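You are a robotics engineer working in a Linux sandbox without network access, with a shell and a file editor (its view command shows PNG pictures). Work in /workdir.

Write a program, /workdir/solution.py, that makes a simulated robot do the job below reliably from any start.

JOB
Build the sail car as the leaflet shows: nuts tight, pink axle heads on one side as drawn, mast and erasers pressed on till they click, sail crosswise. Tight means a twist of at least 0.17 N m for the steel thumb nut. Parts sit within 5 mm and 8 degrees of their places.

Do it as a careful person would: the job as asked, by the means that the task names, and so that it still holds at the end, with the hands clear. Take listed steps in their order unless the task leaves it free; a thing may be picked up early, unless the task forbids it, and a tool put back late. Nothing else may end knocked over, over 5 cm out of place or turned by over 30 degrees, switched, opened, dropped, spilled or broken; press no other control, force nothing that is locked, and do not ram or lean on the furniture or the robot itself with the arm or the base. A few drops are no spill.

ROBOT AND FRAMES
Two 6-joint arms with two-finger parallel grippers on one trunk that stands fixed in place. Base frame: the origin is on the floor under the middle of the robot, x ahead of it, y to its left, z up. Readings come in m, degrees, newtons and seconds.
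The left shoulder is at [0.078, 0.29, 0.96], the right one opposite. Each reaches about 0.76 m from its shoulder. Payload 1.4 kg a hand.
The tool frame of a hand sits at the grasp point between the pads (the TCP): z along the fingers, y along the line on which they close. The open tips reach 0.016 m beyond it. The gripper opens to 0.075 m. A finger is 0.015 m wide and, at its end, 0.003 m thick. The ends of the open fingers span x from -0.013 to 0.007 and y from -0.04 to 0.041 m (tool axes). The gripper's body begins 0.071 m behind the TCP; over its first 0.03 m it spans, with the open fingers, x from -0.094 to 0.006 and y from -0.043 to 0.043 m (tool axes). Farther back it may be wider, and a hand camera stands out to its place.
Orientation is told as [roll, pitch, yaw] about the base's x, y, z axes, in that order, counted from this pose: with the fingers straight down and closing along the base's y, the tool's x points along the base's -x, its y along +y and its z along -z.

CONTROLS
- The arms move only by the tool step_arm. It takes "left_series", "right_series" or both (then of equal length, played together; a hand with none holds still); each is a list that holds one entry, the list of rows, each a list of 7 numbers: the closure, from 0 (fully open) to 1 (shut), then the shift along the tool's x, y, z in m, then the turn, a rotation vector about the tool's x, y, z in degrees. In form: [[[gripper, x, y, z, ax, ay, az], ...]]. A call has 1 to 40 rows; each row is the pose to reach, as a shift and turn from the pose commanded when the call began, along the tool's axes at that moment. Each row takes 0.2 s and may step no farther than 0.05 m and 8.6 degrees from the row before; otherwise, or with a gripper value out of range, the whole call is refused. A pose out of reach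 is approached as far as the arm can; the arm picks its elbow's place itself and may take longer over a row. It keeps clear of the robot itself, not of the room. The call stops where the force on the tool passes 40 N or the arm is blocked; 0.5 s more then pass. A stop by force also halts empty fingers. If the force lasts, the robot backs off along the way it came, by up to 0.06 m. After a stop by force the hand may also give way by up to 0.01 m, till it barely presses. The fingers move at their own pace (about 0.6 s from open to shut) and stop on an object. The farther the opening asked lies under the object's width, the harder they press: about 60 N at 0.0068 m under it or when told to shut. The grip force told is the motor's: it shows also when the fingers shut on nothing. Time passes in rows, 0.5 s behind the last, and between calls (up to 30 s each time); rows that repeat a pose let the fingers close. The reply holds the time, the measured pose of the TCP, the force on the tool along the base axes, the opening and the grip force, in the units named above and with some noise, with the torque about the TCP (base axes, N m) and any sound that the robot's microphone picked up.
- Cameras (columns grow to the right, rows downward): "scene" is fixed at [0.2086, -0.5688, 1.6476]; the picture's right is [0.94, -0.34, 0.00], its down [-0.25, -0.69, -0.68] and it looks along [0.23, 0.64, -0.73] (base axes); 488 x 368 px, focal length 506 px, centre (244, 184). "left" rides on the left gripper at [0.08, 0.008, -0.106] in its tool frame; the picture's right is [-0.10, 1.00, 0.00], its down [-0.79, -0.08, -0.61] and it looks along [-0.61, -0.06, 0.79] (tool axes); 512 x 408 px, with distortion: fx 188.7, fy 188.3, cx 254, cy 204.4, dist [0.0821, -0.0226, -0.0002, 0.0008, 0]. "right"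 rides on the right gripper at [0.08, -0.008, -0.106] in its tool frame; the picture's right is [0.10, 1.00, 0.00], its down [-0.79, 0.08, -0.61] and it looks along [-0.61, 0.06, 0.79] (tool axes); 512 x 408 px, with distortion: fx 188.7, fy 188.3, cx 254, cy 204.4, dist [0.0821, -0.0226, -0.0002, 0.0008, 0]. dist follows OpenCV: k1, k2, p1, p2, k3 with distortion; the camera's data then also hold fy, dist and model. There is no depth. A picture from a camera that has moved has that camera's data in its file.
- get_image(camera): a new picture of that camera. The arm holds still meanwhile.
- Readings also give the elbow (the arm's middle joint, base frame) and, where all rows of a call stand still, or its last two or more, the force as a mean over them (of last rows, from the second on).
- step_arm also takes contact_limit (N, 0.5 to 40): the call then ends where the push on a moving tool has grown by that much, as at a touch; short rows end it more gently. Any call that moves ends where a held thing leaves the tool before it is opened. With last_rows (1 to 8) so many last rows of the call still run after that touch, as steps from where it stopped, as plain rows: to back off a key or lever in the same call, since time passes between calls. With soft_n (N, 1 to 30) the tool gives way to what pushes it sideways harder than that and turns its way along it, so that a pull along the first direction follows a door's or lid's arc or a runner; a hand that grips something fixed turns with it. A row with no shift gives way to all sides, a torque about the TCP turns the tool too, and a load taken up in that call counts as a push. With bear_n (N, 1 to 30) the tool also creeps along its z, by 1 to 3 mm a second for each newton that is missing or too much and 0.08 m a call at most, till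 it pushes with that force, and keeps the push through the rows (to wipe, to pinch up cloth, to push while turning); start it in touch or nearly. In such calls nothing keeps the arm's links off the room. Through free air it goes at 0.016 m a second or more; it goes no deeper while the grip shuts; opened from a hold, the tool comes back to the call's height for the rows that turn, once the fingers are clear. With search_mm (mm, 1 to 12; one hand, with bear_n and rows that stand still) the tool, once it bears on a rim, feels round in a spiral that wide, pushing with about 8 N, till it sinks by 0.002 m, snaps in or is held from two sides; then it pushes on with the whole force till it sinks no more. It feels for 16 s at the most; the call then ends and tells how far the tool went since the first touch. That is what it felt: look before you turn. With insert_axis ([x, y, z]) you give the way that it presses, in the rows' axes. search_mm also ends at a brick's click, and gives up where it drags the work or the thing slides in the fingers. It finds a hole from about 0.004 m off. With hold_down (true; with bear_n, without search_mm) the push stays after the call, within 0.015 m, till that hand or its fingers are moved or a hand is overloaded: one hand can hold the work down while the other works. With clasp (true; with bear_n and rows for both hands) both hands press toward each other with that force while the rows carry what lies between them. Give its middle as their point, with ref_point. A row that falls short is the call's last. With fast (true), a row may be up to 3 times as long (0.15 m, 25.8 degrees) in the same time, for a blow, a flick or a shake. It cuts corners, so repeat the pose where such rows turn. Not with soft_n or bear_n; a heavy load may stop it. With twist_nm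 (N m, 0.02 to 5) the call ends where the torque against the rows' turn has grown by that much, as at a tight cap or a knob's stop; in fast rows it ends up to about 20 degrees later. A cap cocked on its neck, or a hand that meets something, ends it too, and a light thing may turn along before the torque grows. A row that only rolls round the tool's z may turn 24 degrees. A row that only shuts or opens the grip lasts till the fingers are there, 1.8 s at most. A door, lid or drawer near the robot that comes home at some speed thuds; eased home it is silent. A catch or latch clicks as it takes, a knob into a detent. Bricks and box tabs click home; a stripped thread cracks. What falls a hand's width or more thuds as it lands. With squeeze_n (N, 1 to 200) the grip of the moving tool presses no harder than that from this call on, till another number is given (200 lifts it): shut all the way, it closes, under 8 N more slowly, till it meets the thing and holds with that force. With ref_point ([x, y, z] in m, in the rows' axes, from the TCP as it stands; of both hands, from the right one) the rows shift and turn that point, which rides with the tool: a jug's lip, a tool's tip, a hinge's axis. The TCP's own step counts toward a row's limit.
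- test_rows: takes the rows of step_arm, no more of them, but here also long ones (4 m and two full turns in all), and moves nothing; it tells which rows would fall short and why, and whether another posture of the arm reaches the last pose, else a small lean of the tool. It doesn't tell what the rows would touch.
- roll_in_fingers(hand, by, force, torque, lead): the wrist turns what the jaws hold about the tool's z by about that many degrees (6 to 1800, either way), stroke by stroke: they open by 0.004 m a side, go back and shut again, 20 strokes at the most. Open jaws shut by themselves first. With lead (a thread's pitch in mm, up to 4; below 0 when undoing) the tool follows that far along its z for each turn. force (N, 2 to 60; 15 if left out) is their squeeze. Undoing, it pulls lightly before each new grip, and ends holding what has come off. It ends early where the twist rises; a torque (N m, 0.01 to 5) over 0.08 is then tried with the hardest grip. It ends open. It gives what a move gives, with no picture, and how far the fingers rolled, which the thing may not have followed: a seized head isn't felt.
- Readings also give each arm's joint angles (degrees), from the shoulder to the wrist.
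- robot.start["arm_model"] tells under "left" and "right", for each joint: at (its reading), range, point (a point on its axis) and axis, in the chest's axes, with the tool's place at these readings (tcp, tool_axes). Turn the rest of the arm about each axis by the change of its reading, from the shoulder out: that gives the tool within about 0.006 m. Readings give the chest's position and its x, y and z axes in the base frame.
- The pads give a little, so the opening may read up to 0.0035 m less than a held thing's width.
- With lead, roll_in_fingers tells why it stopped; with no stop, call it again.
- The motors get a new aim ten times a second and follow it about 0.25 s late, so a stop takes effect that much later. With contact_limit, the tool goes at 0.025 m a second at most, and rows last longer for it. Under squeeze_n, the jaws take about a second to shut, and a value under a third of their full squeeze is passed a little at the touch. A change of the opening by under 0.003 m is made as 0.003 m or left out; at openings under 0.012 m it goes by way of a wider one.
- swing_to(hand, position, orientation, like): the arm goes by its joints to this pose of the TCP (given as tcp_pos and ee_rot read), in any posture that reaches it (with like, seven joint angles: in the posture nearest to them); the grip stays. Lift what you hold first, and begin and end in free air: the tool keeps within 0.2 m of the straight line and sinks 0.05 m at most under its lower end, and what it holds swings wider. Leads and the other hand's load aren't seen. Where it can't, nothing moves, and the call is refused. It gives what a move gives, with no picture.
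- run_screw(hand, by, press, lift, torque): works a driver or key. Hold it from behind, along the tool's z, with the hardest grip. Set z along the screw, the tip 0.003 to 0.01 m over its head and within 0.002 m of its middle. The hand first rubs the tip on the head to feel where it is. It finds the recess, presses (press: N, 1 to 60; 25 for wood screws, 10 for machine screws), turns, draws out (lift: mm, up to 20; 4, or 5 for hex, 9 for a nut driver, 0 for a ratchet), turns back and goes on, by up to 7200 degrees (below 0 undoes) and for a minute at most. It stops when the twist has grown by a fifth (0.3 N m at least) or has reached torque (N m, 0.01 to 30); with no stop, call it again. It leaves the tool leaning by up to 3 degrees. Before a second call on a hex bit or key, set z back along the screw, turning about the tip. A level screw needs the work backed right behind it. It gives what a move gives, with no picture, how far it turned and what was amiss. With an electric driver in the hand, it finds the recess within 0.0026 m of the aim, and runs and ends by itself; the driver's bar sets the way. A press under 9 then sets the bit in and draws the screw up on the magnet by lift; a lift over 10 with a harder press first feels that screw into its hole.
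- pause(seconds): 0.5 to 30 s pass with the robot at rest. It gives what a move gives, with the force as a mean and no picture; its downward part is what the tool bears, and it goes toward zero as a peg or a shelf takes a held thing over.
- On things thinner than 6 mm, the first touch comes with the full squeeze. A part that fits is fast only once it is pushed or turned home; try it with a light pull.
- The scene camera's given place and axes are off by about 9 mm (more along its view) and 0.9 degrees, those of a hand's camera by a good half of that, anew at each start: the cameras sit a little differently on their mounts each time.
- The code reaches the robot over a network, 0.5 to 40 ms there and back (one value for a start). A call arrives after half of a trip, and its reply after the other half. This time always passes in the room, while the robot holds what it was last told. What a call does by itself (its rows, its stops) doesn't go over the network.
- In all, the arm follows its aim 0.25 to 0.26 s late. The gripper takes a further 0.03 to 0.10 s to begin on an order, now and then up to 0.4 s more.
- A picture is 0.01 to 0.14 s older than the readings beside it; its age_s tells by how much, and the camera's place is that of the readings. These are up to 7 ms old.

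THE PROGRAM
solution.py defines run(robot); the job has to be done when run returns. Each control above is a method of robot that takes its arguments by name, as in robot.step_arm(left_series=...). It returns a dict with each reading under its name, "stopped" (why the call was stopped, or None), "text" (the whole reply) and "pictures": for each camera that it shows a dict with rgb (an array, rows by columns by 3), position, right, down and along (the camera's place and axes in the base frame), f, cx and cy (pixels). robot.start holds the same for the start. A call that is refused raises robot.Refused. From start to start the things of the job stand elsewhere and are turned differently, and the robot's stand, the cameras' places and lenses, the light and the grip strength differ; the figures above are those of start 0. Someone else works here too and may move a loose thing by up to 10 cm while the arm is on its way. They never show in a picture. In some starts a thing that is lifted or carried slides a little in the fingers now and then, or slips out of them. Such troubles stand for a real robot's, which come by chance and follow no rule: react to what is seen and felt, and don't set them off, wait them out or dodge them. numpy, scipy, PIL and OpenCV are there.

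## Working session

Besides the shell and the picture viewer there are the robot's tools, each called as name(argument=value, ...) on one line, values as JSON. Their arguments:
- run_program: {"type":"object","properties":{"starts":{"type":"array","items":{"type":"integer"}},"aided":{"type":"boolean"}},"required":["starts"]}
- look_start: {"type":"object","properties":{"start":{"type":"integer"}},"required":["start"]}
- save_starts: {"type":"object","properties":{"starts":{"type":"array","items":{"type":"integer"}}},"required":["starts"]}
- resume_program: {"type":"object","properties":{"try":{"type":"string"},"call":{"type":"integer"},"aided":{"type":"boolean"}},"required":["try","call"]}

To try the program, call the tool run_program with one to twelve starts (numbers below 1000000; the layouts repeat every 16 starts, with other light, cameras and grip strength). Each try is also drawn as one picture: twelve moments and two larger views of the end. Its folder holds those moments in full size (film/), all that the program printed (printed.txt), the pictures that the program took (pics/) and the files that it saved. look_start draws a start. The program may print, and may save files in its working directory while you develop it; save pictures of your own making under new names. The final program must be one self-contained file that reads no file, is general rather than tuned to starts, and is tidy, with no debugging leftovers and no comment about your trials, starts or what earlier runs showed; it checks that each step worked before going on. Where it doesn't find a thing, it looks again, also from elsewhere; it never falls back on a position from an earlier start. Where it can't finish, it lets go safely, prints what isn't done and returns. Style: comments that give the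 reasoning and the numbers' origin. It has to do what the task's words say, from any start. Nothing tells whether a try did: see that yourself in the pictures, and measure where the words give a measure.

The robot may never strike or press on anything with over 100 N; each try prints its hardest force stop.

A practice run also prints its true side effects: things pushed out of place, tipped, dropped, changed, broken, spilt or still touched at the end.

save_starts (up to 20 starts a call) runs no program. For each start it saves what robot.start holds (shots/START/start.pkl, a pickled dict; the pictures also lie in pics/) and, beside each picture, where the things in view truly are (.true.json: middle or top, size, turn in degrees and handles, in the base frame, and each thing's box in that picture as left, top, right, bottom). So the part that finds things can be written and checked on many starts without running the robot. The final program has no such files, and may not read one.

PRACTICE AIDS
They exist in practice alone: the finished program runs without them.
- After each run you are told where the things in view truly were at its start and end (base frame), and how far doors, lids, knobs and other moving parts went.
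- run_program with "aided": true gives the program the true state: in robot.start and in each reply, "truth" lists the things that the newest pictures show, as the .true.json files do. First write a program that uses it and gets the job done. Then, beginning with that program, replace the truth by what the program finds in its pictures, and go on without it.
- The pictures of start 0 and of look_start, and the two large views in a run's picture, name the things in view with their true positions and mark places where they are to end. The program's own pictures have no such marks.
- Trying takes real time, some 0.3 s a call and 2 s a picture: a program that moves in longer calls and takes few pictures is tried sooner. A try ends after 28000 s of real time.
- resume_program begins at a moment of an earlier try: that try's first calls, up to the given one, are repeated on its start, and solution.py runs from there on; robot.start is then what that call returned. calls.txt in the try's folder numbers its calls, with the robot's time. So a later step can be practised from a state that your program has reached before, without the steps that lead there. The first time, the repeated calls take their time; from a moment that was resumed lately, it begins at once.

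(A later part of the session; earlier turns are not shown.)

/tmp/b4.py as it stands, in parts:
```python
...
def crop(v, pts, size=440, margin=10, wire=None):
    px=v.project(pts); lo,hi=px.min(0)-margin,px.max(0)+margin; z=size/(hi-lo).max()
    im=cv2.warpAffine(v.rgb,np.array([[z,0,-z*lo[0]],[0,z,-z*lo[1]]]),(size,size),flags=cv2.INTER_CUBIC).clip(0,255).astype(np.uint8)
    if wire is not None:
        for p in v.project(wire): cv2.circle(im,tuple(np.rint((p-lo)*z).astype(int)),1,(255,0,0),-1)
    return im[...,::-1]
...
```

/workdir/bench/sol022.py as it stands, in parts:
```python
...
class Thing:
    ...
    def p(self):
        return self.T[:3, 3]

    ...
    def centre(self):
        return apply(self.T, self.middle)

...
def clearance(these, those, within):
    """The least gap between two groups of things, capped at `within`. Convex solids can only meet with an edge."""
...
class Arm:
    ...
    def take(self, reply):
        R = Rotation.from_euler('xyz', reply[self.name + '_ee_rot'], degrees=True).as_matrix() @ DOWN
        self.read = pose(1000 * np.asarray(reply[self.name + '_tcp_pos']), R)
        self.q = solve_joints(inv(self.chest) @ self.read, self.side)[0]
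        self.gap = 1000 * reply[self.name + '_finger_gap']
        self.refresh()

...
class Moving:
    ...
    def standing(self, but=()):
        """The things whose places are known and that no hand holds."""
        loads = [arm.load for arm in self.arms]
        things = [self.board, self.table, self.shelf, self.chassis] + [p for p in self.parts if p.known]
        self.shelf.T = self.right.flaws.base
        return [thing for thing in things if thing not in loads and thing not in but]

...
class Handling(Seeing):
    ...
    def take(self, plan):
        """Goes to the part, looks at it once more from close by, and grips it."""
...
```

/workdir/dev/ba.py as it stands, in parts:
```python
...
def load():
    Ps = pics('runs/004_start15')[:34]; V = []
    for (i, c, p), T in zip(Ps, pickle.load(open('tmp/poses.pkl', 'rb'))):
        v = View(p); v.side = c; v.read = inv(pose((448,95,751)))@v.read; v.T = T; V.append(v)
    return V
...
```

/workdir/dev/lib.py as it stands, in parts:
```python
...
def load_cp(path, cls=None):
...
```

View /workdir/runs/022_start69/film.png

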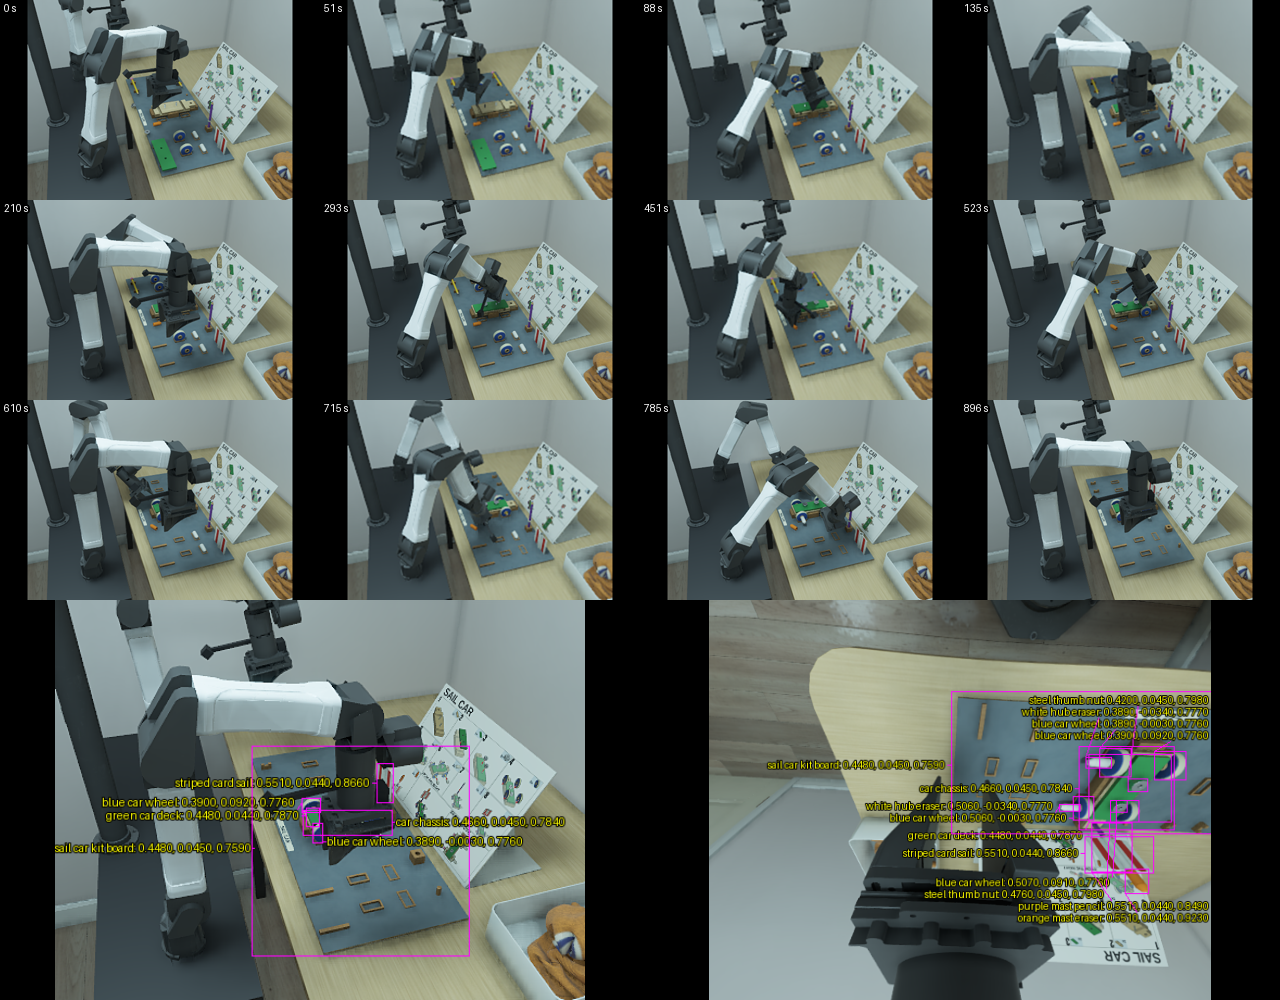

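```bash
cd /workdir; ls runs/022_start69/look*.jpg | tail -12 | tr '\n' ' '; python - <<'E'
from PIL import Image
import glob
a = Image.open('/workdir/runs/022_start69/pics/648_scene.png').crop((290,230,410,350)).resize((600,600), Image.BICUBIC)
b = Image.open('/workdir/runs/022_start69/pics/000_scene.png').crop((290,230,410,350)).resize((600,600), Image.BICUBIC)
im = Image.new('RGB', (1200,600)); im.paste(b,(0,0)); im.paste(a,(600,0)); im.save('/tmp/v.png')
E
```

```text
runs/022_start69/look105r.jpg runs/022_start69/look106r.jpg runs/022_start69/look107r.jpg runs/022_start69/look108r.jpg runs/022_start69/look109r.jpg runs/022_start69/look110r.jpg runs/022_start69/look111r.jpg runs/022_start69/look112r.jpg runs/022_start69/look113r.jpg runs/022_start69/look114r.jpg runs/022_start69/look115r.jpg runs/022_start69/look116r.jpg 
```

View /tmp/v.png

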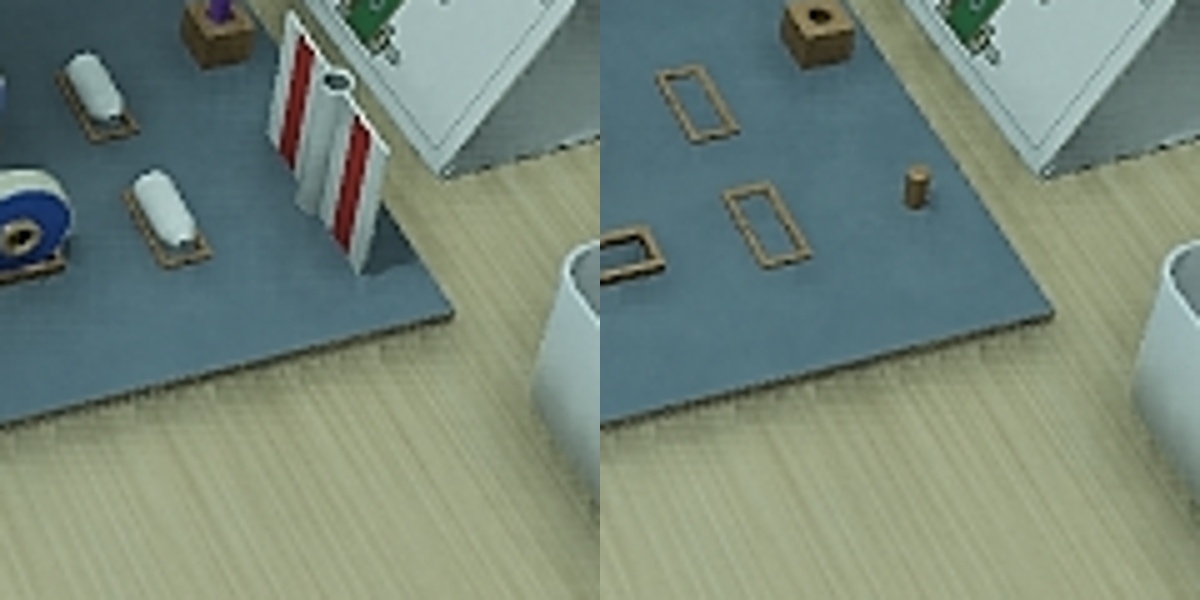

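```bash
cd /workdir; cat src/g_see.py
```

```text
# ---------------------------------------------------------------------------------------------
# Finding the board, the hands and the parts.
# ---------------------------------------------------------------------------------------------

SEEN = 0.42     # a thing counts as seen where this share of its edges is found; chance gives up to 0.35


def hues(rgb):
    tones = tone(rgb)
    return (tones - tones.mean(-1, keepdims=True)).astype(np.float32)


class Seeing(Moving):

    def shoot(self, arm):
        view = View(self.robot.get_image(camera=arm.name)['pictures'][arm.name])
        view.T, view.arm = arm.T @ arm.mount, arm
        return view

    def find_board(self, views):
        """Lays the pictures flat on the board's level and slides the kit's plan over them. Returns its pose."""
        cell = 5.0
        floor = np.dstack(np.broadcast_arrays(np.arange(100, 900, cell)[:, None], np.arange(-700, 800, cell), BOARD_HEIGHT))
        flat = np.zeros(floor.shape, np.float32)
        for view in views:
            px = view.project(floor)
            colours = hues(view.sample(px, view.rgb).clip(0, 255)) - np.median(hues(view.rgb[::4, ::4]), axis=(0, 1))
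            flat += np.clip(colours, -0.3, 0.3) * view.inside(px)[..., None]
        xs, ys = np.arange(-250, 251, cell), np.arange(-450, 451, cell)
        eye, points = 5000 * Z, np.dstack(np.broadcast_arrays(xs[:, None], ys, 0.0)).reshape(-1, 3)
        plan = hues(render(self.standing([self.shelf]), eye, unit(points - eye))[1]).reshape(len(xs), len(ys), 3)
        near = ((np.abs(xs) < 185)[:, None] & (np.abs(ys) < 390))
        plan = (plan - plan[near].mean(0)) * near[..., None]
        best = (-np.inf,)
        for yaw in range(-30, 31, 3):
            turned_plan = cv2.warpAffine(plan, cv2.getRotationMatrix2D((len(ys) // 2, len(xs) // 2), yaw, 1), plan.shape[1::-1])
            _, score, _, (j, i) = cv2.minMaxLoc(cv2.matchTemplate(flat, turned_plan, cv2.TM_CCORR))
            best = max(best, (score, i, j, yaw))
        _, i, j, yaw = best
        return pose(floor[i + len(xs) // 2, j + len(ys) // 2], spin(2, yaw))

    def survey(self):
        """Finds the board, each camera's mount and the first true place of each hand."""
        starts = {name: View(picture) for name, picture in self.robot.start['pictures'].items()}
        evidence = list(starts.values())
        for arm in self.arms:
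            self.anchor(arm)
        for arm in self.arms:
            views, calibrated = [starts[arm.name]], False
            for x, y, distance in ((-90, 70, 290), (-20, 130, 340), (-60, 0, 380), (0, 200, 300)):
                if not self.left.flaws.fixes:
                    board = self.find_board(evidence)
                    for each in self.arms:
                        each.flaws.chest = inv(board) @ each.chest
                        each.refresh()
                try:
                    self.watch(arm, [(x, arm.side * y, 0)], distance, room=50)
                except NoWay:
                    continue
                view = self.shoot(arm)
                views.append(view)
                evidence.append(copy.copy(view))
                evidence[-1].T = arm.read @ arm.mount
                calibrated = calibrated or arm.calibrate(views)
                view.T = arm.T @ arm.mount
                if calibrated and self.study({arm: view})[arm]:
                    self.hunt_all(view)
                    self.park(arm)
                    break
            else:
                raise Trouble('the %s hand finds no kit board' % arm.name)

    def study(self, views, doubts=None, again=False):
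        """
        Fits the hands' views and the things in `doubts` (thing: covariance), and the hands learn where they are.
        Tells for each arm and thing how much of it was seen; 0 if too little, and then it stays as it was.
        again: the views have just been studied. Of many guesses one often does better by chance, by up to 0.2.
        """
        loose, riders, doubts = {}, {}, doubts or {}
        for arm, view in views.items():
            loose[view] = arm.T, 2 * arm.flaws.doubt(arm.q)
            riders.update({thing: view for thing in arm.hand + [arm.load] * bool(arm.load)})
        holders = {arm.load: arm for arm in self.arms}
        for thing, doubt in doubts.items():
            loose[thing] = holders[thing].T @ pose(10 * Z) if thing in holders else pose(thing.centre), doubt
        things = self.standing(doubts) + [t for t in doubts if t not in holders] + self.left.things + self.right.things
        marks = [self.board, self.chassis] + [p for p in self.parts if p.stored and p not in doubts]
        fit = Fit(list(views.values()), things, marks + list(doubts), loose, riders)
        shares = {thing: fit.share([thing]) for thing in doubts}
        shares.update({arm: fit.share(marks, view) for arm, view in views.items()})
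        seen = {key: share * (share > max(SEEN, self.shares[key] + 0.2 if again else 0)) for key, share in shares.items()}
        for arm, view in views.items():
            if seen[arm]:
                self.balance(view, things)
        for thing in doubts:
            tint = self.tint(views.values(), things, thing)
            if not seen[thing] or tint < 0.3:
                # With too few edges, its colours may still show that it is where it was taken to be.
                rider = riders.get(thing)
                thing.T = (rider.T @ inv(fit.homes[rider]) if rider else np.eye(4)) @ fit.homes[thing]
                seen[thing] = SEEN * (not again and self.tint(views.values(), things, thing) > (0.55 if thing.fitted else 0.7))
            elif thing in holders:
                holders[thing].hold = inv(holders[thing].palm.T) @ thing.T
        self.note(fit, views, marks, doubts, seen)
        for part in marks[2:]:
            if fit.weights([part]).sum() > 15 and fit.share([part]) < 0.25 < fit.share(marks) - 0.3:
                if self.tint(views.values(), things, part) < 0.4:
                    part.lose()
        for arm, view in views.items():
            if seen[arm]:
                arm.flaws.learn(arm.q, view.T @ inv(arm.mount), fit.doubt(view))
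        for arm in self.arms:
            arm.refresh()
        self.views, self.shares = views, shares
        return seen

    def colours(self, view, things, px):
        """At these pixels: the picture's tones, the model's tones, and the number of the thing that the model shows."""
        _, colour, owner = render(things, view.T[:3, 3], view.rays(px))
        return tone(view.rgb[px[:, 1], px[:, 0]]), tone(colour), owner

    def balance(self, view, things):
        """Takes the brightness and the colour cast of the light and the camera from the board's bare top."""
        found, wanted, _ = self.colours(view, things, np.mgrid[:view.size[0]:16, :view.size[1]:16].reshape(2, -1).T)
        bare = np.abs(wanted - tone(np.array(SLATE[0]))).max(1) < 0.01
        if bare.sum() > 30:
            view.arm.cast = np.median((found - wanted)[bare], axis=0)

    def tint(self, views, things, part):
        """
        Which share of a part's pixels is nearer to its hue than to that of what lies behind, and not darker
        than a shadow could make it. 0.5 where that tells nothing.
        """
        votes = []
        for view in views:
            px = view.project(apply(part.T, part.wire))
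            px = px[view.inside(px, -200)]
            if len(px) and part.solids[0].paint is not STEEL:
                grid = np.linspace(*np.clip([px.min(0), px.max(0)], 0, view.size - 1), 30).astype(int)
                px = np.unique(np.dstack(np.meshgrid(*grid.T)).reshape(-1, 2), axis=0)
                found, wanted, owner = self.colours(view, things, px)
                behind = self.colours(view, [thing for thing in things if thing is not part], px)[1]
                steps = np.array([found - view.arm.cast - wanted, found - view.arm.cast - behind, wanted - behind])
                near, far, apart = np.linalg.norm(steps - steps.mean(2, keepdims=True), axis=2)
                votes += list(((near < far) & (steps[0].mean(1) > -0.8))[(owner == things.index(part)) & (apart > 0.12)])
        return (sum(votes) + 3) / (len(votes) + 6)

    def note(self, *arguments):
        pass

    def look(self, arms, doubts=None):
        return self.study({arm: self.shoot(arm) for arm in arms}, doubts)

    def scan(self, arms, part, likely, possible, mates=None):
        """Looks at a part, first within the `likely` covariance, and then for a better fit within the `possible` one."""
        seen = self.look(arms, {part: likely, **(mates or {})})
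        if seen[part] < 0.75:
            for arm, view in self.views.items():
                view.T = arm.T @ arm.mount
            seen[part] = self.study(self.views, {part: possible}, again=True)[part] or seen[part]
        return seen

    def watch(self, arm, points, distance, across=None, room=22, depth=14):
        """
        Takes a hand to where its camera sees the points from about that distance: from high up, or, given
        directions `across`, as squarely across them as it can. The points may lie so deep in what is to be seen.
        """
        points = np.array(points, float)
        # The fingers fill the lower half of the picture, so the points are put into the upper one.
        sights = unit([(x, y, 1) for x in (-0.45, 0, 0.45) for y in (-0.65, -0.35)])
        turns = np.array([spin(2, yaw) @ spin(0, roll) @ spin(1, -pitch) @ DOWN for yaw in range(-150, 151, 15)
                          for pitch in range(-10, 71, 10) for roll in (-20, 0, 20)])
        poses = np.tile(np.eye(4), (len(turns), len(sights), 1, 1))
        lines = np.einsum('tij,sj->tsi', turns @ arm.mount[:3, :3], sights)
        poses[..., :3, :3] = turns[:, None]
        poses[..., :3, 3] = points.mean(0) - distance * lines - (turns @ arm.mount[:3, 3])[:, None]
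        cost, q = arm.unease(poses)
        cost += np.abs(q - arm.q) @ [1, 1, 1, 0.5, 0.5, 0.5] / 100 + 2 * np.abs(sights[:, 0])
        cost += 3 * (1 + lines[..., 2]) if across is None else sum(8 * (lines @ unit(d)) ** 2 for d in across)
        cost += 30 * np.maximum(lines[..., 2] + 0.4, 0)       # looking down, it has the board in view as well
        cost[poses[..., 2, 3] < room + TIP] = np.inf
        for i in np.argsort(cost, axis=None)[:400]:
            i = np.unravel_index(i, cost.shape)
            eye = (poses[i] @ arm.mount)[:3, 3]
            if cost[i] == np.inf:
                break
            if self.room(arm, q[i], room) < room:
                continue
            far = render(self.standing() + self.other(arm).things + arm.show(q[i], poses[i]), eye, unit(points - eye))[0]
            arm.show()
            if (far > np.linalg.norm(points - eye, axis=1) - depth).all():
                try:
                    return self.travel(arm, poses[i])
                except NoWay:
                    pass
        raise NoWay('no place from which the %s hand sees it' % arm.name)

    def floor(self, points):
        """The height of the flat top under the points on which a part could lie: the car's, the board's or the table's."""
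        return np.where((np.abs(points[..., :2]) <= (80, 28)).all(-1), DECK_TOP if self.deck.fitted else CHASSIS_TOP, ground(points))

    def strays(self, view):
        """The view without the edges that the model accounts for, and the points where the others lie on a flat top."""
        things, eye = self.everything(), view.T[:3, 3]
        known = np.zeros(view.size[::-1], np.uint8)
        known[tuple(np.rint(view.project(edges_of(view, things, things, 1.5).points)).astype(int).T[::-1])] = 1
        unknown = 1 - cv2.dilate(known, cv2.getStructuringElement(cv2.MORPH_ELLIPSE, (5, 5))).reshape(-1, 1)
        rest = copy.copy(view)
        rest.known_slopes = {blur: view.slopes(blur) * unknown for blur in (1.2, 2.5)}
        steep = np.linalg.norm(rest.slopes(1.2), axis=1).reshape(known.shape)[::2, ::2] > 0.15
        rays = view.rays(2 * np.argwhere(steep)[:, ::-1])
        far = np.minimum(render(things, eye, rays)[0], 1e4)
        points = eye + far[:, None] * rays
        return rest, points[(np.abs(points[:, 2] - self.floor(points)) < 0.5) & (far < 450)]

    def lies(self, part, view, spot):
        """Ways for the part to lie near a spot, each as (how well the picture agrees, pose, whether it is level)."""
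        ways = [(spin(2, yaw) @ rest[:3, :3], None, 0) for rest in part.rests
                for yaw in ([0] if part.round and abs(rest[2, 2]) > 0.99 else range(0, 360, 15 if part.reach > 20 else 30))]
        # It may also hang from the board's edge down onto the table.
        for outward, edge in ((X, 150), (-X, 150), (Y, 350), (-Y, 350)):
            if abs(spot @ outward - edge) < 2 * part.reach:
                ways += [(turn(np.degrees(np.arcsin(-TABLE_TOP / span / part.reach)) * np.cross(Z, outward)) @ R, outward, edge)
                         for R, _, tilted in ways if not tilted and max(abs(R[2, 2]), abs(R[:, 2] @ outward)) > 0.8
                         for span in ((1.3, 0.96, 0.76) if abs(R[2, 2]) > 0.8 else (1.5,))]
        steps, found = np.linspace(-1, 1, 21) * (10 + 0.5 * part.reach), []
        for R, outward, edge in ways:
            spots = spot + np.array([(x, y, 0) for x in steps for y in steps])
            wire = (part.wire - part.middle) @ R.T
            spots[:, 2] = (TABLE_TOP if edge else self.floor(spots)) - wire[:, 2].min()
            sunk = (self.floor(spots[:, None] + wire) - wire[:, 2]).max(1) - spots[:, 2]
            spots = spots[(sunk < 3) & (spots @ outward < edge + 0.75 * part.reach if edge else True)]
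            if len(spots):
                part.T = pose(spots[np.linalg.norm(spots - spot, axis=1).argmin()] - R @ part.middle, R)
                edges = edges_of(view, [self.board, self.table, self.chassis, part] + [self.deck] * self.deck.fitted,
                                 [part], 2.5 + part.reach / 20)
                if len(edges) > 12:
                    scores = edges.agreement(view.project(edges.points - part.centre + spots[:, None]),
                                             1.2 if part.reach < 30 else 2.5)
                    found.append((scores.max(), shifted(part.T, spots[scores.argmax()] - part.centre), not edge))
        return found

    def hunt(self, view, part):
        """Looks for a part among the stray edges of a view and at its last place, and tells whether it is found."""
        (rest, points), eye, last, found = self.strays(view), view.T[:3, 3], part.T, []
        points = points[::1 + len(points) // 1500]
        points = points + (eye - points) * part.rests[0][2, 3] / (eye[2] - points[:, 2:])
        near = np.linalg.norm(points[:, None] - points, axis=2) < part.reach
        best = 0.62, last, None       # the best of many tries has to be better than a single one
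        for _ in range(8):
            if len(points) and near.sum(1).max() > 8:
                group = near[near.sum(1).argmax()].copy()
                found += sorted(self.lies(part, rest, points[group].mean(0)), key=lambda way: -way[0])[:3]
                near[:, group] = False
        found = sorted(found, key=lambda way: -way[0])[:7] + [(1, part.store, True)] * (part.store is not None)
        for score, T, level in found + [(1, last, False)]:
            part.T, things = T, self.everything() + [part]
            if T is last or score > 0.2 and clearance([part], self.standing(), 1) > -5:
                doubt = LEVEL + spread(1, 1, 0, 0, 0, 6) if level else TILTED
                fit = Fit([view], things, [part], {part: (pose(part.centre), doubt)}, {})
                edges = edges_of(rest, things, [part])
                fresh = edges.agreement(view.project(edges.points)[None], 1.2)[0] if len(edges) else 0
                share, far_off = fit.share([part]), (np.abs(part.centre[:2]) > (200, 390)).any()
                merit = 0.7 * share + 0.5 * min(fresh, share + 0.1) + min(self.tint([view], things, part) - 0.5, 0.1)
                merit -= 0.03 * (not level) + 0.1 * far_off
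                self.note2(part, score, level, share, merit, fresh)
                if merit > best[0]:
                    best = merit, part.T, 2 * fit.doubt(part) + 0.1 * doubt
        part.T, part.known = best[1], best[2] is not None
        if part.known:
            part.doubt, part.sure = best[2], best[0] > 0.8 and np.linalg.norm(part.centre - eye) < 230
        return part.known

    def hunt_all(self, view):
        """Steel goes last: its edges may have any colour, so another part could pass for it."""
        missed = set()
        for part in sorted(self.parts, key=lambda part: part.name == 'nut'):
            if not part.known and part.name not in missed and not self.hunt(view, part):
                missed.add(part.name)

    def peer(self, point, distance):
        """Looks at a point with the nearer free hand, and for all parts that are missing."""
        for arm in sorted(self.arms, key=lambda arm: np.linalg.norm(apply(arm.flaws.base, ROOT * [1, arm.side, 1]) - point)):
            if not arm.load:
                try:
                    self.park(self.other(arm))
                    self.watch(arm, [point], distance)
                except NoWay:
                    continue
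                if self.look([arm])[arm]:
                    return self.hunt_all(self.views[arm])

    def seek(self, part):
        """Looks from one place after the other, beginning near the part's last one, and then from close by."""
        spots = [np.array([x, y, 0.0]) for x in (-140, 0, 130) for y in (-270, -90, 90, 270)]
        for spot in [None] + 2 * sorted(spots, key=lambda spot: np.linalg.norm(spot - part.centre)):
            if spot is not None:
                self.peer(spot, 250 + self.random.uniform(-40, 40))
            if part.known and not part.sure:
                part.lose()
                self.peer(part.centre, 160)
                part.sure = part.known and np.linalg.norm(part.centre - min(
                    (view.T[:3, 3] for view in self.views.values()), key=lambda eye: np.linalg.norm(eye - part.centre))) < 230
            if part.known and part.sure:
                return
        raise Trouble('the %s is nowhere to be seen' % part.name)

    def note2(self, *arguments):
        pass
```

```bash
cd /workdir; awk '/STEP 10/{f=1} f' runs/022_start64/dbg.txt | sed -E 's/ x\[[^]]*\]//g; s/^(#[0-9]+) t[0-9]+ c[0-9]+ /\1 /; s/  +/ /g' | cut -c1-230 | head -75
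```

```text
#320 === STEP 10 the front axle go 0
#320 TAKE axle left cost 3.5 z src [ 0.3 -0.5 -0.81] dst [ 0.14 -0.5 -0.85] at [59.8 75.1 26.2] g [-9. 0. 0.3] q [ 11. 49. 80. 33. 65. -77.]
#322 L58 l 0.65 n963 | axle 0.81/0.81 t0.81 n67 p[120.4 318.9 17.1] z[ 0. -1. 0.] E[0 0 0]
#324 home [ 1.2 0. -0.3] [ 0.2 -0.2 0. ]
#326 home [0.4 0.4 0.5] [ 0. 0. -0.2]
#327 grip left 0 40 gap 15.3
#330 L59 l 0.66 n1156 | axle 0.50/0.50 t0.67 n35 p[ 58.5 227.7 21.6] z[-0.02 -1. 0. ] E[0 1 0] | chassis 0.01/0.00 t0.57 n1 p[0.4 0. 0. ] z[0. 0. 1.] E[1 0 0]
#330 L60 l 0.66 n1153 | axle 0.46/0.00 t0.67 n38 p[ 58.5 227.7 21.6] z[-0.02 -1. 0. ] E[0 1 0]
#330 TAKE wheel right cost 7.4 z src [ 0.65 -0. -0.76] dst [ 0.65 -0. -0.76] at [ 57.9 -48.1 25.3] g [-0.8 29.5 0. ] q [ 42. 63. 54. 31. 117. 30.]
#332 L61 r 0.82 n1360 | wheel 0.55/0.55 t0.76 n86 p[ 58.7 -48.1 26.4] z[ 0.01 -1. 0.01] E[-2 0 0]
#332 L62 r 0.82 n1392 | wheel 0.53/0.00 t0.76 n79 p[ 58.7 -48.1 26.4] z[ 0.01 -1. 0.01] E[-2 0 0]
#338 home [-0.3 1.4 -0.1] [-0.1 -0.1 0. ]
#342 !!! Trouble something holds the right hand up home_in<g<take<g<regrip<fit_axle
#343 TRUTH pencil [-58 -2 26] y0.0 t90 | wheel [57 47 25] y0.0 t90 | wheel [ 61 -48 26] y-180.0 t90 | pencil [ 57 148 21] y179.0 t90 | wheel [-58 47 25] y0.0 t90 | wheel [-58 -48 26] y0.0 t90
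#343 === STEP 10 the front axle go 1
#344 L63 l 0.66 n1152 | axle 0.46/0.46 t0.68 n37 p[ 58.5 227.3 21.9] z[-0.02 -1. -0.01] E[0 0 1]
#344 L64 l 0.66 n1154 | axle 0.44/0.00 t0.68 n39 p[ 58.5 227.3 21.9] z[-0.02 -1. -0.01] E[0 0 1]
#349 L65 l 0.68 n1070 | axle 0.57/0.57 t0.76 n34 p[ 59.9 228.1 24.3] z[-0.02 -1. 0. ] E[0 0 1] | chassis 0.03/0.00 t0.56 n0 p[0.4 0. 0. ] z[0. 0. 1.] E[1 0 0]
#349 L66 l 0.69 n1070 | axle 0.54/0.00 t0.76 n34 p[ 59.9 228.2 24.3] z[-0.02 -1. 0. ] E[0 0 1]
#349 TAKE wheel right cost 8.0 z src [ 0.77 0. -0.64] dst [ 0.77 0. -0.64] at [ 58.7 -48.1 26.4] g [-2.7 29.2 0. ] q [ 44. 57. 71. 11. 123. 27.]
#351 L67 r 0.83 n1166 | wheel 0.53/0.53 t0.67 n64 p[ 58.8 -47.9 26.4] z[ 0.02 -1. 0.01] E[-2 0 0]
#351 L68 r 0.82 n1187 | wheel 0.41/0.00 t0.67 n60 p[ 58.8 -47.9 26.4] z[ 0.02 -1. 0.01] E[-2 0 0]
#357 home [ 0. 0. -1.7] [-0.1 0. 0. ]
#361 !!! Trouble something holds the right hand up home_in<g<take<g<regrip<fit_axle
#362 TRUTH wheel [57 47 25] y0.0 t90 | wheel [ 61 -48 26] y-180.0 t90 | pencil [ 58 149 24] y-7.0 t89 | wheel [-57 -48 26] y0.0 t90
#362 === STEP 10 the front axle go 2
#363 L69 l 0.67 n1071 | axle 0.51/0.51 t0.74 n34 p[ 59.5 228.4 24.2] z[-0.02 -1. 0.01] E[0 0 1]
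#363 L70 l 0.67 n1070 | axle 0.52/0.00 t0.74 n33 p[ 59.5 228.4 24.2] z[-0.02 -1. 0.01] E[0 0 1]
#365 grip right 35.7 gap 35.7
#371 grip left 33.7 gap 33.4
#373 L71 l 0.66 n730 | axle 0.75/0.75 t0.94 n63 p[-18.1 321.5 10.9] z[ 1. -0.01 -0.05] E[-1 0 0]
#374 TAKE axle left cost 1.5 z src [ 0.45 -0. -0.89] dst [ 0.29 -0.51 -0.81] at [59.8 75.1 26.2] g [-9. 0. 0.3] q [ 12. 43. 96. 15. 66. -77.]
#376 L72 l 0.65 n750 | axle 0.83/0.83 t0.96 n72 p[-18.1 321.1 10.9] z[ 1. 0. -0.05] E[-1 0 0]
#377 home [ 1.2 -0.2 0.4] [ 0.3 -0.3 0.1]
#381 home [-0.9 -0.7 -2.3] [-0.1 0. 0. ]
#382 grip left 0 40 gap 15.3
#385 L73 l 0.68 n1123 | axle 0.66/0.66 t0.72 n34 p[ 58.7 230.5 26.7] z[-0.02 -1. 0.01] E[0 1 1] | chassis 0.03/0.00 t0.44 n0 p[0.4 0. 0. ] z[0. 0. 1.] E[0 0 0]
#385 L74 l 0.69 n1124 | axle 0.58/0.00 t0.72 n35 p[ 58.7 230.5 26.7] z[-0.02 -1. 0.01] E[0 1 1]
#385 TAKE wheel right cost 11.5 z src [ 0.65 0. -0.76] dst [ 0.65 0. -0.76] at [ 58.8 -47.9 26.4] g [-0.8 29.5 0. ] q [ 42. 63. 54. 31. 117. 29.]
#387 L75 r 0.85 n1329 | wheel 0.48/0.48 t0.78 n99 p[ 58.9 -47.9 26.4] z[ 0.02 -1. 0.02] E[-1 0 0]
#387 L76 r 0.85 n1337 | wheel 0.51/0.00 t0.78 n94 p[ 58.9 -47.9 26.4] z[ 0.02 -1. 0.02] E[-1 0 0]
#389 home [ 0.5 -0.2 -0.3] [ 0.1 -0.1 0. ]
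#393 !!! Trouble something holds the right hand up home_in<g<take<g<regrip<fit_axle
#394 TRUTH wheel [57 47 25] y0.0 t90 | wheel [ 60 -48 26] y-180.0 t90 | pencil [ 58 149 27] y-171.0 t89 | wheel [-58 47 25] y0.0 t90 | wheel [-57 -48 26] y0.0 t90
#394 === STEP 10 the front axle go 3
#395 L77 l 0.69 n1124 | axle 0.65/0.65 t0.69 n33 p[ 59.5 229.7 26.8] z[-0.02 -1. 0.01] E[0 2 0]
#395 L78 l 0.69 n1123 | axle 0.67/0.00 t0.69 n35 p[ 59.5 229.7 26.8] z[-0.02 -1. 0.01] E[0 2 0]
#397 grip right 40.800000000000004 gap 40.7
#401 L79 l 0.67 n1086 | axle 0.68/0.68 t0.64 n33 p[ 60.4 230.9 27.4] z[-0.02 -1. 0. ] E[0 2 1] | chassis 0.00/0.00 t0.50 n0 p[0.4 0. 0. ] z[0. 0. 1.] E[0 0 0]
#401 L80 l 0.67 n1087 | axle 0.66/0.00 t0.64 n35 p[ 60.4 230.9 27.4] z[-0.02 -1. 0. ] E[0 2 1]
#401 TAKE wheel right cost 16.0 z src [ 0.77 0.01 -0.64] dst [ 0.77 0.01 -0.64] at [ 58.9 -47.9 26.4] g [-2.7 29.2 0. ] q [ 44. 57. 71. 11. 123. 26.]
#403 L81 r 0.79 n1193 | wheel 0.44/0.44 t0.67 n60 p[ 58.9 -47.6 26.3] z[ 0.03 -1. 0.01] E[-1 0 0]
#403 L82 r 0.79 n1199 | wheel 0.45/0.00 t0.67 n60 p[ 58.9 -47.6 26.3] z[ 0.03 -1. 0.01] E[-1 0 0]
#409 home [0.5 2.3 1.1] [ 0.4 -0.3 0.3]
#412 home [ 0.9 -0.1 0.2] [ 0.1 -0.1 0.1]
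#413 grip right 0 20 gap 13.9
#414 L83 l 0.66 n1149 | axle 0.65/0.65 t0.63 n34 p[ 60.6 230.5 27.6] z[-0.02 -1. 0. ] E[0 1 1] | wheel 0.62/0.62 t0.75 n20 p[58.6 47.5 25.5] z[ 0.02 -1. -0.02] E[2 0 0]
#414 L84 l 0.67 n1093 | axle 0.64/0.00 t0.63 n35 p[ 60.6 230.5 27.6] z[-0.02 -1. 0. ] E[0 1 1]
#416 L85 l 0.67 n1149 r 0.74 n699 | axle 0.65/0.65 t0.63 n34 p[ 60.6 230.5 27.7] z[-0.02 -1. 0. ] E[0 1 1] | wheel 0.67/0.67 t0.70 n29 p[59.1 47.5 25.5] z[ 0.02 -1. -0.01] E[2 0 1]
#416 L86 l 0.67 n1089 r 0.74 n667 | axle 0.58/0.00 t0.63 n32 p[ 60.6 230.5 27.6] z[-0.02 -1. 0. ] E[0 1 1]
#420 home [ 0.1 -0.2 0.6] [-0.2 0.2 0.1]
#421 short l 136.4 [ 3.3 136.4 -1.4] [ 0.1 0. -0.1] lag [ 0.1 -0.9 1.2 -0.8 0.1 0.2] gap 15.3
#421 short l 136.4 [ 3.3 136.4 -1.4] [ 0.1 0. -0.1] lag [ 0.1 -0.9 1.2 -0.8 0.1 0.2] gap 15.3
#422 short l 122.3 [ 2.3 122.2 -1.2] [-0.1 0.2 0. ] lag [ 0.1 -0.8 1.2 -1. -0.2 0.3] gap 15.3
#423 short l 109.1 [ 0.5 109.1 -2.5] [ 0. 0.4 -0.1] lag [ 0.2 -0.8 0.7 -0.9 -0.1 0.5] gap 15.3
#424 short l 95.0 [ 0.8 95. -3.2] [ 0.1 0.6 -0.2] lag [ 0.1 -1.2 1.4 -1.3 -0.2 0.4] gap 15.3
#425 short l 84.8 [-0.1 84.8 -2.5] [ 0.2 -0.1 0.3] lag [ 0.5 0. -0.8 0.4 -0.3 0.4] gap 15.3
#426 short l 75.8 [-0.9 75.9 -3. ] [0.2 0.4 0.5] lag [ 0.6 0.3 -0.5 0. -0.4 0.2] gap 15.3
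#427 short l 64.1 [ 0.7 64.1 -1.4] [0.5 0.1 0. ] lag [ 0.2 -0.3 0.2 -0.7 -0.7 0.4] gap 15.3
#428 short l 58.4 [-0.9 58.4 -0.4] [0.9 0.4 0.6] lag [ 0.8 -0.2 0.3 -1. -1.1 0.3] gap 15.3
#429 short l 53.5 [-0.9 53.5 0.2] [1.1 0.4 0.6] lag [ 0.8 0.4 0.1 -1.3 -1.3 0.4] gap 15.3
#430 short l 51.7 [ 0.2 51.7 -0.5] [0.9 0.3 0. ] lag [ 0.8 0. 0.7 -1.4 -3.1 -0.3] gap 15.3
#431 short l 51.1 [ 0.3 51.1 0.2] [0.8 0.2 0. ] lag [ 1. -0.4 0.8 -1.3 -3. 0.4] gap 15.3
#432 short l 48.5 [ 0.3 48.5 0.1] [0.4 0. 0.1] lag [ 1.5 0.1 0.2 -0.9 -4.6 0.1] gap 15.3
#433 short l 48.0 [ 0.1 48. -0.4] [0.3 0.2 0.1] lag [ 1.8 0.2 0.2 -1.2 -4.5 0.4] gap 15.3
```

```bash
cd /workdir; cat dev/rec.py; cat > /tmp/s2.py <<'E'
exec(open('/workdir/dev/lib.py').read())
log = pickle.load(open('/workdir/runs/022_start64/log.pkl','rb'))
c = load_cp('runs/022_start64/cp_9.pkl')
for i in range(333, 344):
    n, k, o = log[i]
    if n != 'step_arm': print(i, n); continue
    for a in c.arms: a.take(o)
    a = c.right
    print(i, 'tcp', a.T[:3,3].round(1), 'q', a.q.round(1), 'F', o['right_force'], 'gap', a.gap, [l for l in o['text'].splitlines() if not l.startswith(('left_', 'right_', 'chest', 'time_s', 'truth'))])
    near = sorted([(round(clearance([p], [t], 40),1), p.name, t.name, tuple(t.centre.round())) for p in a.body for t in c.standing() + c.left.body], key=lambda x: x[0])[:5]
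    if i > 338: print('    ', near)
E
timeout 100 python /tmp/s2.py | cut -c1-330
```

```text
import time, pickle, os, sys
np.set_printoptions(precision=2, suppress=True, linewidth=170)
LOG = []
class Rec:
    def __init__(s, robot): s.r = robot; s.start = robot.start; s.Refused = robot.Refused; LOG.append(('start', {}, robot.start))
    def __getattr__(s, n):
        f = getattr(s.r, n)
        def g(**k):
            o = f(**k); LOG.append((n, k, o)); return o
        return g
def dump(): pickle.dump(LOG, open('log.pkl', 'wb'))
333 tcp [ 38.4 -49.1  67.5] q [ 41.9  60.3  54.8  32.4 116.9  29.4] F [-6.1, -4.8, 0.5] gap 30.700000000000003 ["right joints allow a turn about the tool's z of: [90.0, -150.0]"]
334 tcp [ 38.5 -47.9  67.7] q [ 42.   60.2  54.9  32.1 117.   29.5] F [-2.8, -2.6, 1.4] gap 30.700000000000003 ["right joints allow a turn about the tool's z of: [90.0, -150.0]"]
335 tcp [ 38.2 -49.4  63.5] q [ 41.9  60.6  55.1  31.9 116.9  29.4] F [-8.7, -8.5, 0.5] gap 30.700000000000003 ["right joints allow a turn about the tool's z of: [90.0, -150.0]"]
336 tcp [ 38.4 -48.8  63.2] q [ 42.   60.8  54.8  32.  117.3  29.4] F [-2.3, -2.3, 0.7] gap 30.700000000000003 ["right joints allow a turn about the tool's z of: [90.0, -150.0]"]
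337 tcp [ 38.3 -48.7  63.6] q [ 42.   60.8  54.8  32.  117.3  29.4] F [-0.6, -1.3, -0.4] gap 30.700000000000003 ["right joints allow a turn about the tool's z of: [90.0, -150.0]"]
338 tcp [ 37.8 -47.1  64.9] q [ 42.2  60.9  54.3  32.4 117.3  29.5] F [-8.2, -8.0, 0.4] gap 30.700000000000003 ["right joints allow a turn about the tool's z of: [90.0, -150.0]"]
339 tcp [ 43.6 -46.5  55.9] q [ 41.9  62.9  52.4  32.1 117.3  29.3] F [-6.2, -5.8, 0.6] gap 30.700000000000003 ["right joints allow a turn about the tool's z of: [90.0, -150.0]"]
     [(np.float64(1.4), 'finger', 'deck', (np.float64(0.0), np.float64(1.0), np.float64(37.0))), (np.float64(5.3), 'finger', 'chassis', (np.float64(18.0), np.float64(-0.0), np.float64(33.0))), (np.float64(7.8), 'finger', 'wheel', (np.float64(58.0), np.float64(-48.0), np.float64(25.0))), (np.float64(8.0), 'finger', 'wheel', (np.f
340 tcp [ 45.4 -46.1  56.2] q [ 41.8  62.8  52.8  31.1 117.3  29.2] F [0.6, 0.7, 1.8] gap 30.700000000000003 ["right joints allow a turn about the tool's z of: [90.0, -150.0]"]
     [(np.float64(1.0), 'finger', 'deck', (np.float64(0.0), np.float64(1.0), np.float64(37.0))), (np.float64(6.7), 'finger', 'chassis', (np.float64(18.0), np.float64(-0.0), np.float64(33.0))), (np.float64(7.0), 'finger', 'wheel', (np.float64(58.0), np.float64(-48.0), np.float64(25.0))), (np.float64(7.0), 'finger', 'wheel', (np.f
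341 tcp [ 45.5 -46.3  56.2] q [ 41.7  62.8  52.8  31.2 117.1  29.3] F [4.6, 4.8, 2.0] gap 30.700000000000003 ["right joints allow a turn about the tool's z of: [90.0, -150.0]"]
     [(np.float64(1.2), 'finger', 'deck', (np.float64(0.0), np.float64(1.0), np.float64(37.0))), (np.float64(6.7), 'finger', 'chassis', (np.float64(18.0), np.float64(-0.0), np.float64(33.0))), (np.float64(7.0), 'finger', 'wheel', (np.float64(58.0), np.float64(-48.0), np.float64(25.0))), (np.float64(7.0), 'finger', 'wheel', (np.f
342 tcp [ 45.3 -46.2  55.4] q [ 41.7  62.7  53.3  30.7 116.9  29.1] F [-6.5, -4.9, 3.6] gap 30.700000000000003 ["right joints allow a turn about the tool's z of: [90.0, -150.0]"]
     [(np.float64(0.9), 'finger', 'deck', (np.float64(0.0), np.float64(1.0), np.float64(37.0))), (np.float64(6.3), 'finger', 'chassis', (np.float64(18.0), np.float64(-0.0), np.float64(33.0))), (np.float64(6.5), 'finger', 'wheel', (np.float64(58.0), np.float64(-48.0), np.float64(25.0))), (np.float64(6.6), 'finger', 'wheel', (np.f
343 get_image
```

```bash
cd /workdir; awk '/STEP 10 the front axle go 3/{f=1} f' runs/022_start64/dbg.txt | sed -E 's/ x\[[^]]*\]//g; s/^(#[0-9]+) t[0-9]+ c[0-9]+ /\1 /; s/  +/ /g; s/ lag.*//' | cut -c1-250 | grep -v "short" | sed -n 16,60p;  awk '/STEP 10 the front axle go 3/{f=1} f' runs/022_start64/dbg.txt | grep short | awk '{printf "%s ", $6}' | cut -c1-900; grep -n "right front wheel go" -A22 runs/022_start64/dbg.txt | sed -E 's/ x\[[^]]*\]//g; s/^[0-9]+.(#[0-9]+) t[0-9]+ c[0-9]+ /\1 /; s/  +/ /g; s/ lag.*//' | cut -c1-200
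```

```text
#416 L86 l 0.67 n1089 r 0.74 n667 | axle 0.58/0.00 t0.63 n32 p[ 60.6 230.5 27.6] z[-0.02 -1. 0. ] E[0 1 1]
#420 home [ 0.1 -0.2 0.6] [-0.2 0.2 0.1]
#434 TRUTH pencil [-58 -2 26] y0.0 t90 | wheel [59 46 25] y0.0 t90 | wheel [ 61 -47 26] y-175.0 t89 | pencil [59 46 26] y-177.0 t88 | wheel [-58 47 25] y0.0 t90 | wheel [-58 -48 26] y0.0 t90
#441 TRUTH pencil [-58 -2 26] y0.0 t90 | wheel [59 46 25] y0.0 t90 | wheel [ 61 -48 26] y-175.0 t89 | pencil [59 34 26] y-178.0 t89 | wheel [-58 47 25] y0.0 t90 | wheel [-58 -48 25] y4.0 t90
#448 TRUTH pencil [-58 -2 26] y0.0 t90 | wheel [59 46 25] y0.0 t90 | wheel [ 61 -48 26] y-175.0 t89 | pencil [59 32 26] y-178.0 t89 | wheel [-58 47 25] y0.0 t90 | wheel [-58 -48 25] y0.0 t90
#454 TRUTH pencil [-58 -3 26] y0.0 t90 | wheel [59 46 25] y0.0 t90 | wheel [ 60 -47 26] y-175.0 t89 | pencil [59 32 26] y-178.0 t89 | wheel [-58 47 25] y0.0 t90 | wheel [-57 -48 25] y-1.0 t90
#465 TRUTH pencil [-58 -2 26] y0.0 t90 | wheel [59 46 25] y0.0 t90 | wheel [ 60 -48 26] y-175.0 t89 | pencil [59 31 26] y-178.0 t89 | wheel [-58 47 25] y8.0 t90 | wheel [-58 -48 25] y3.0 t90
#473 TRUTH pencil [-58 -3 26] y0.0 t90 | wheel [59 46 25] y0.0 t90 | wheel [ 60 -48 26] y-175.0 t89 | pencil [59 29 26] y-180.0 t90 | wheel [-58 47 25] y2.0 t90 | wheel [-57 -48 25] y0.0 t90
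#479 TRUTH pencil [-58 -2 26] y0.0 t89 | wheel [59 47 25] y-2.0 t90 | wheel [ 60 -47 26] y-175.0 t89 | pencil [59 33 26] y-177.0 t88 | wheel [-58 47 25] y0.0 t90 | wheel [-58 -48 26] y-40.0 t89
#480 !!! Trouble the axle sticks on its way slide_home<fit_axle<attempt<go<build<run
#481 TRUTH pencil [-57 -2 26] y1.0 t90 | wheel [59 47 26] y-1.0 t90 | wheel [ 60 -47 26] y-175.0 t89 | pencil [59 69 25] y-178.0 t89 | wheel [-58 47 25] y0.0 t90 | wheel [-57 -48 25] y1.0 t90
#481 === STEP 10 the front axle go 4
#482 grip left 33.7 gap 33.4
#484 L87 l 0.68 n888 | axle 0.63/0.63 t0.91 n55 p[ 60.2 151.9 25.1] z[ 0.01 -1. 0.01] E[2 3 1]
#484 L88 l 0.68 n886 | axle 0.66/0.00 t0.91 n55 p[ 60.2 151.9 25.1] z[ 0.01 -1. 0.01] E[2 3 1]
#486 grip right 31.0 gap 30.7
#488 L89 r 0.77 n1162 | wheel 0.39/0.42 t0.62 n59 p[ 58.5 -48.5 25.7] z[ 0.02 -1. 0.02] E[-2 0 0]
#488 L90 r 0.77 n1165 | wheel 0.51/0.00 t0.62 n58 p[ 58.5 -48.5 25.7] z[ 0.02 -1. 0.02] E[-2 0 0]
#490 TAKE axle left cost 1.9 z src [ 0.56 -0.5 -0.66] dst [ 0.55 -0.51 -0.66] at [59.8 75.1 26.2] g [-9. 0. 0.3] q [ 13. 38. 119. -23. 70. -78.]
#492 L91 l 0.70 n827 | axle 0.74/0.74 t0.85 n57 p[ 57.1 151.4 24.1] z[ 0.06 -1. 0.02] E[2 2 1]
#492 L92 l 0.69 n826 | axle 0.76/0.00 t0.85 n58 p[ 57.1 151.4 24.1] z[ 0.06 -1. 0.02] E[2 2 1]
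#494 home [-0.2 -0.6 0.6] [ 0.3 -0.3 0. ]
#496 home [ 0.3 -0.6 0.4] [-0.2 -0.1 0.2]
#497 grip left 0 40 gap 15.3
#497 TAKE wheel right cost 18.2 z src [ 0.64 -0. -0.77] dst [ 0.64 -0. -0.77] at [ 58.5 -48.5 25.7] g [-6. 27.7 0. ] q [ 41. 65. 48. 34. 117. 28.]
#499 L93 r 0.76 n1372 | wheel 0.59/0.59 t0.81 n123 p[ 59.4 -47.6 25.8] z[ 0.06 -1. 0.03] E[-1 0 0]
#499 L94 r 0.76 n1370 | wheel 0.66/0.00 t0.81 n116 p[ 59.4 -47.6 25.8] z[ 0.06 -1. 0.03] E[-1 0 0]
#505 home [ 0.2 -1.2 -0.8] [0.1 0.1 0. ]
#509 home [ 0. 0.6 -2.1] [ 0.1 -0.1 0. ]
#510 grip right 0 20 gap 13.9
#516 TRUTH pencil [-58 -2 26] y0.0 t90 | wheel [59 47 26] y0.0 t90 | wheel [ 61 -47 26] y-169.0 t88 | pencil [60 56 25] y-177.0 t88 | wheel [-58 47 25] y0.0 t90 | wheel [-57 -48 26] y-171.0 t90
#524 TRUTH pencil [-58 -2 26] y0.0 t90 | wheel [59 46 25] y0.0 t90 | wheel [ 61 -47 26] y-169.0 t88 | pencil [59 36 26] y-177.0 t89 | wheel [-58 47 25] y0.0 t90 | wheel [-57 -48 26] y-6.0 t90
#529 TRUTH pencil [-58 -2 26] y-1.0 t89 | wheel [59 46 25] y0.0 t90 | wheel [ 60 -47 26] y-169.0 t88 | pencil [59 36 26] y-176.0 t88 | wheel [-58 47 25] y0.0 t90 | wheel [-57 -48 26] y-67.0 t89
#536 TRUTH pencil [-58 -2 26] y-1.0 t89 | wheel [59 46 25] y0.0 t90 | wheel [ 60 -47 26] y-169.0 t88 | pencil [59 36 26] y-175.0 t88 | wheel [-58 47 25] y0.0 t90 | wheel [-57 -48 27] y-96.0 t89
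#545 TRUTH pencil [-58 -2 26] y0.0 t89 | wheel [59 46 25] y0.0 t90 | wheel [ 60 -47 26] y-169.0 t88 | pencil [59 37 26] y-176.0 t88 | wheel [-58 47 25] y0.0 t90 | wheel [-57 -48 26] y-77.0 t89
#559 TRUTH pencil [-57 -2 26] y1.0 t90 | wheel [59 46 25] y0.0 t90 | wheel [ 59 -47 26] y-169.0 t88 | pencil [59 13 26] y-179.0 t90 | wheel [-58 47 25] y0.0 t90 | wheel [-57 -48 25] y-109.0 t90
#565 TRUTH pencil [-57 -2 26] y0.0 t89 | wheel [59 48 26] y0.0 t90 | wheel [ 58 -47 27] y-168.0 t88 | pencil [59 16 26] y-178.0 t89 | wheel [-58 47 25] y0.0 t90 | wheel [-57 -48 26] y-34.0 t89
#566 !!! Trouble the axle sticks on its way slide_home<fit_axle<attempt<go<build<run
#567 TRUTH pencil [-57 -2 26] y1.0 t90 | wheel [59 48 26] y0.0 t90 | wheel [ 58 -46 27] y-168.0 t88 | pencil [59 51 26] y-179.0 t89 | wheel [-58 47 25] y0.0 t90
#567 === STEP 10 the front axle go 5
#568 grip left 33.7 gap 33.4
#570 L95 l 0.58 n868 | axle 0.67/0.67 t0.87 n50 p[ 60. 132.3 26.4] z[-0.03 -1. 0.02] E[-2 2 2]
#570 L96 l 0.58 n869 | axle 0.72/0.00 t0.87 n51 p[ 60. 132.3 26.4] z[-0.03 -1. 0.02] E[-2 2 2]
#571 grip right 26.0 gap 25.8
#573 L97 r 0.75 n1311 | wheel 0.50/0.50 t0.81 n75 p[ 58.7 -46.8 25.9] z[ 0.08 -1. 0.01] E[-1 0 0]
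136.4 136.4 122.3 109.1 95.0 84.8 75.8 64.1 58.4 53.5 51.7 51.1 48.5 48.0 53.4 45.5 38.3 37.1 36.9 35.6 48.3 40.8 35.8 35.1 35.3 33.9 48.3 39.0 35.7 35.3 33.8 58.5 50.6 48.5 47.8 41.7 37.7 35.6 35.2 33.3 32.9 64.3 55.1 47.8 35.9 33.5 32.6 31.3 45.2 38.4 36.8 36.5 35.0 75.9 66.8 65.3 64.1 59.9 58.7 64.1 56.5 45.9 44.5 43.7 39.9 38.5 45.6 40.9 40.5 39.1 52.1 47.2 46.3 42.1 39.0 38.4 57.8 52.7 52.2 52.4 45.3 41.2 40.7 39.3 66.7 56.7 51.1 48.3 40.0 32.5 31.5 31.7 23.8 20.7 19.9 17.0 15.8 28.4 21.8 20.4 20.5 18.9 56.8 53.5 45.9 41.7 40.7 37.5 36.7 42.1 37.8 37.3 32.4 30.6 29.4 35.2 30.3 29.8 28.1 27.6 39.7 34.8 34.2 32.7 55.4 49.9 49.0 48.5 30.5 23.4 22.3 22.2 20.5 20.1 49.2 35.7 24.1 18.6 17.7 18.0 16.6 29.2 21.7 20.6 20.6 19.1 
#222 === STEP 7 the right front wheel go 0
#222 TAKE wheel left cost 0.8 z src [ 0.64 0. -0.77] dst [ 0.5 0. -0.87] at [ 58. -47.5 25.5] g [ 1. 29.5 0. ] q [ 31. 52. 72. 28. 107. 29.]
#224 L40 l 0.81 n1913 | wheel 0.51/0.51 t0.76 n79 p[ -24.5 -190.2 25.5] z[-0.02 -1. 0. ] E[1 0 1]
#224 L41 l 0.81 n1914 | wheel 0.40/0.00 t0.76 n90 p[ -24.5 -190.2 25.5] z[-0.02 -1. 0. ] E[1 0 1]
#225 home [ 1. 0.9 -0.4] [0.1 0.1 0.3]
#227 home [0.2 0.4 0.3] [ 0.1 -0.2 0. ]
#228 grip left 0 20 gap 13.7
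#231 L42 l 0.78 n1548 | wheel 0.47/0.47 t0.73 n72 p[ 54.6 -49.9 45.8] z[ 0. -1. -0.01] E[0 0 0]
#231 L43 l 0.78 n1528 | wheel 0.24/0.00 t0.73 n90 p[ 54.6 -49.9 45.8] z[ 0. -1. -0.01] E[0 0 0]
#233 home [ 0.4 -0.5 -1.2] [0.2 0. 0.2]
#233 short l 7.8 [ 0.4 -0.5 7.8] [0.2 0. 0.2]
#234 short l 4.9 [ 3.9 -3.1 4.9] [-0.4 -0.8 0.2]
#235 TRUTH wheel [57 47 25] y0.0 t90 | wheel [ 62 -50 32] y-178.0 t90 | wheel [-60 48 25] y0.0 t90
#238 home [ 0.4 0.1 -0.1] [0.2 0. 0.1]
#238 short l 8.9 [0.4 0.1 8.9] [0.2 0. 0.1]
#239 short l -1.0 [ 0.4 -0.2 -1. ] [ 0.1 -0.1 -0.1]
#240 TRUTH wheel [57 47 25] y0.0 t90 | wheel [ 59 -48 26] y179.0 t90 | wheel [-60 48 25] y0.0 t90
#241 grip left 31.0 gap 30.7
#243 L44 l 0.76 n1617 | wheel 0.58/0.58 t0.79 n88 p[ 57.9 -48.1 25.3] z[ 0.01 -1. 0.01] E[-3 0 -1]
#243 L45 l 0.76 n1623 | wheel 0.64/0.00 t0.79 n73 p[ 57.9 -48.1 25.3] z[ 0.01 -1. 0.01] E[-3 0 -1]
#244 TRUTH wheel [57 47 25] y0.0 t90 | wheel [ 61 -48 26] y-180.0 t90 | wheel [-60 48 25] y0.0 t90
#244 checkpoint 7
#244 === STEP 8 the right rear wheel go 0
```

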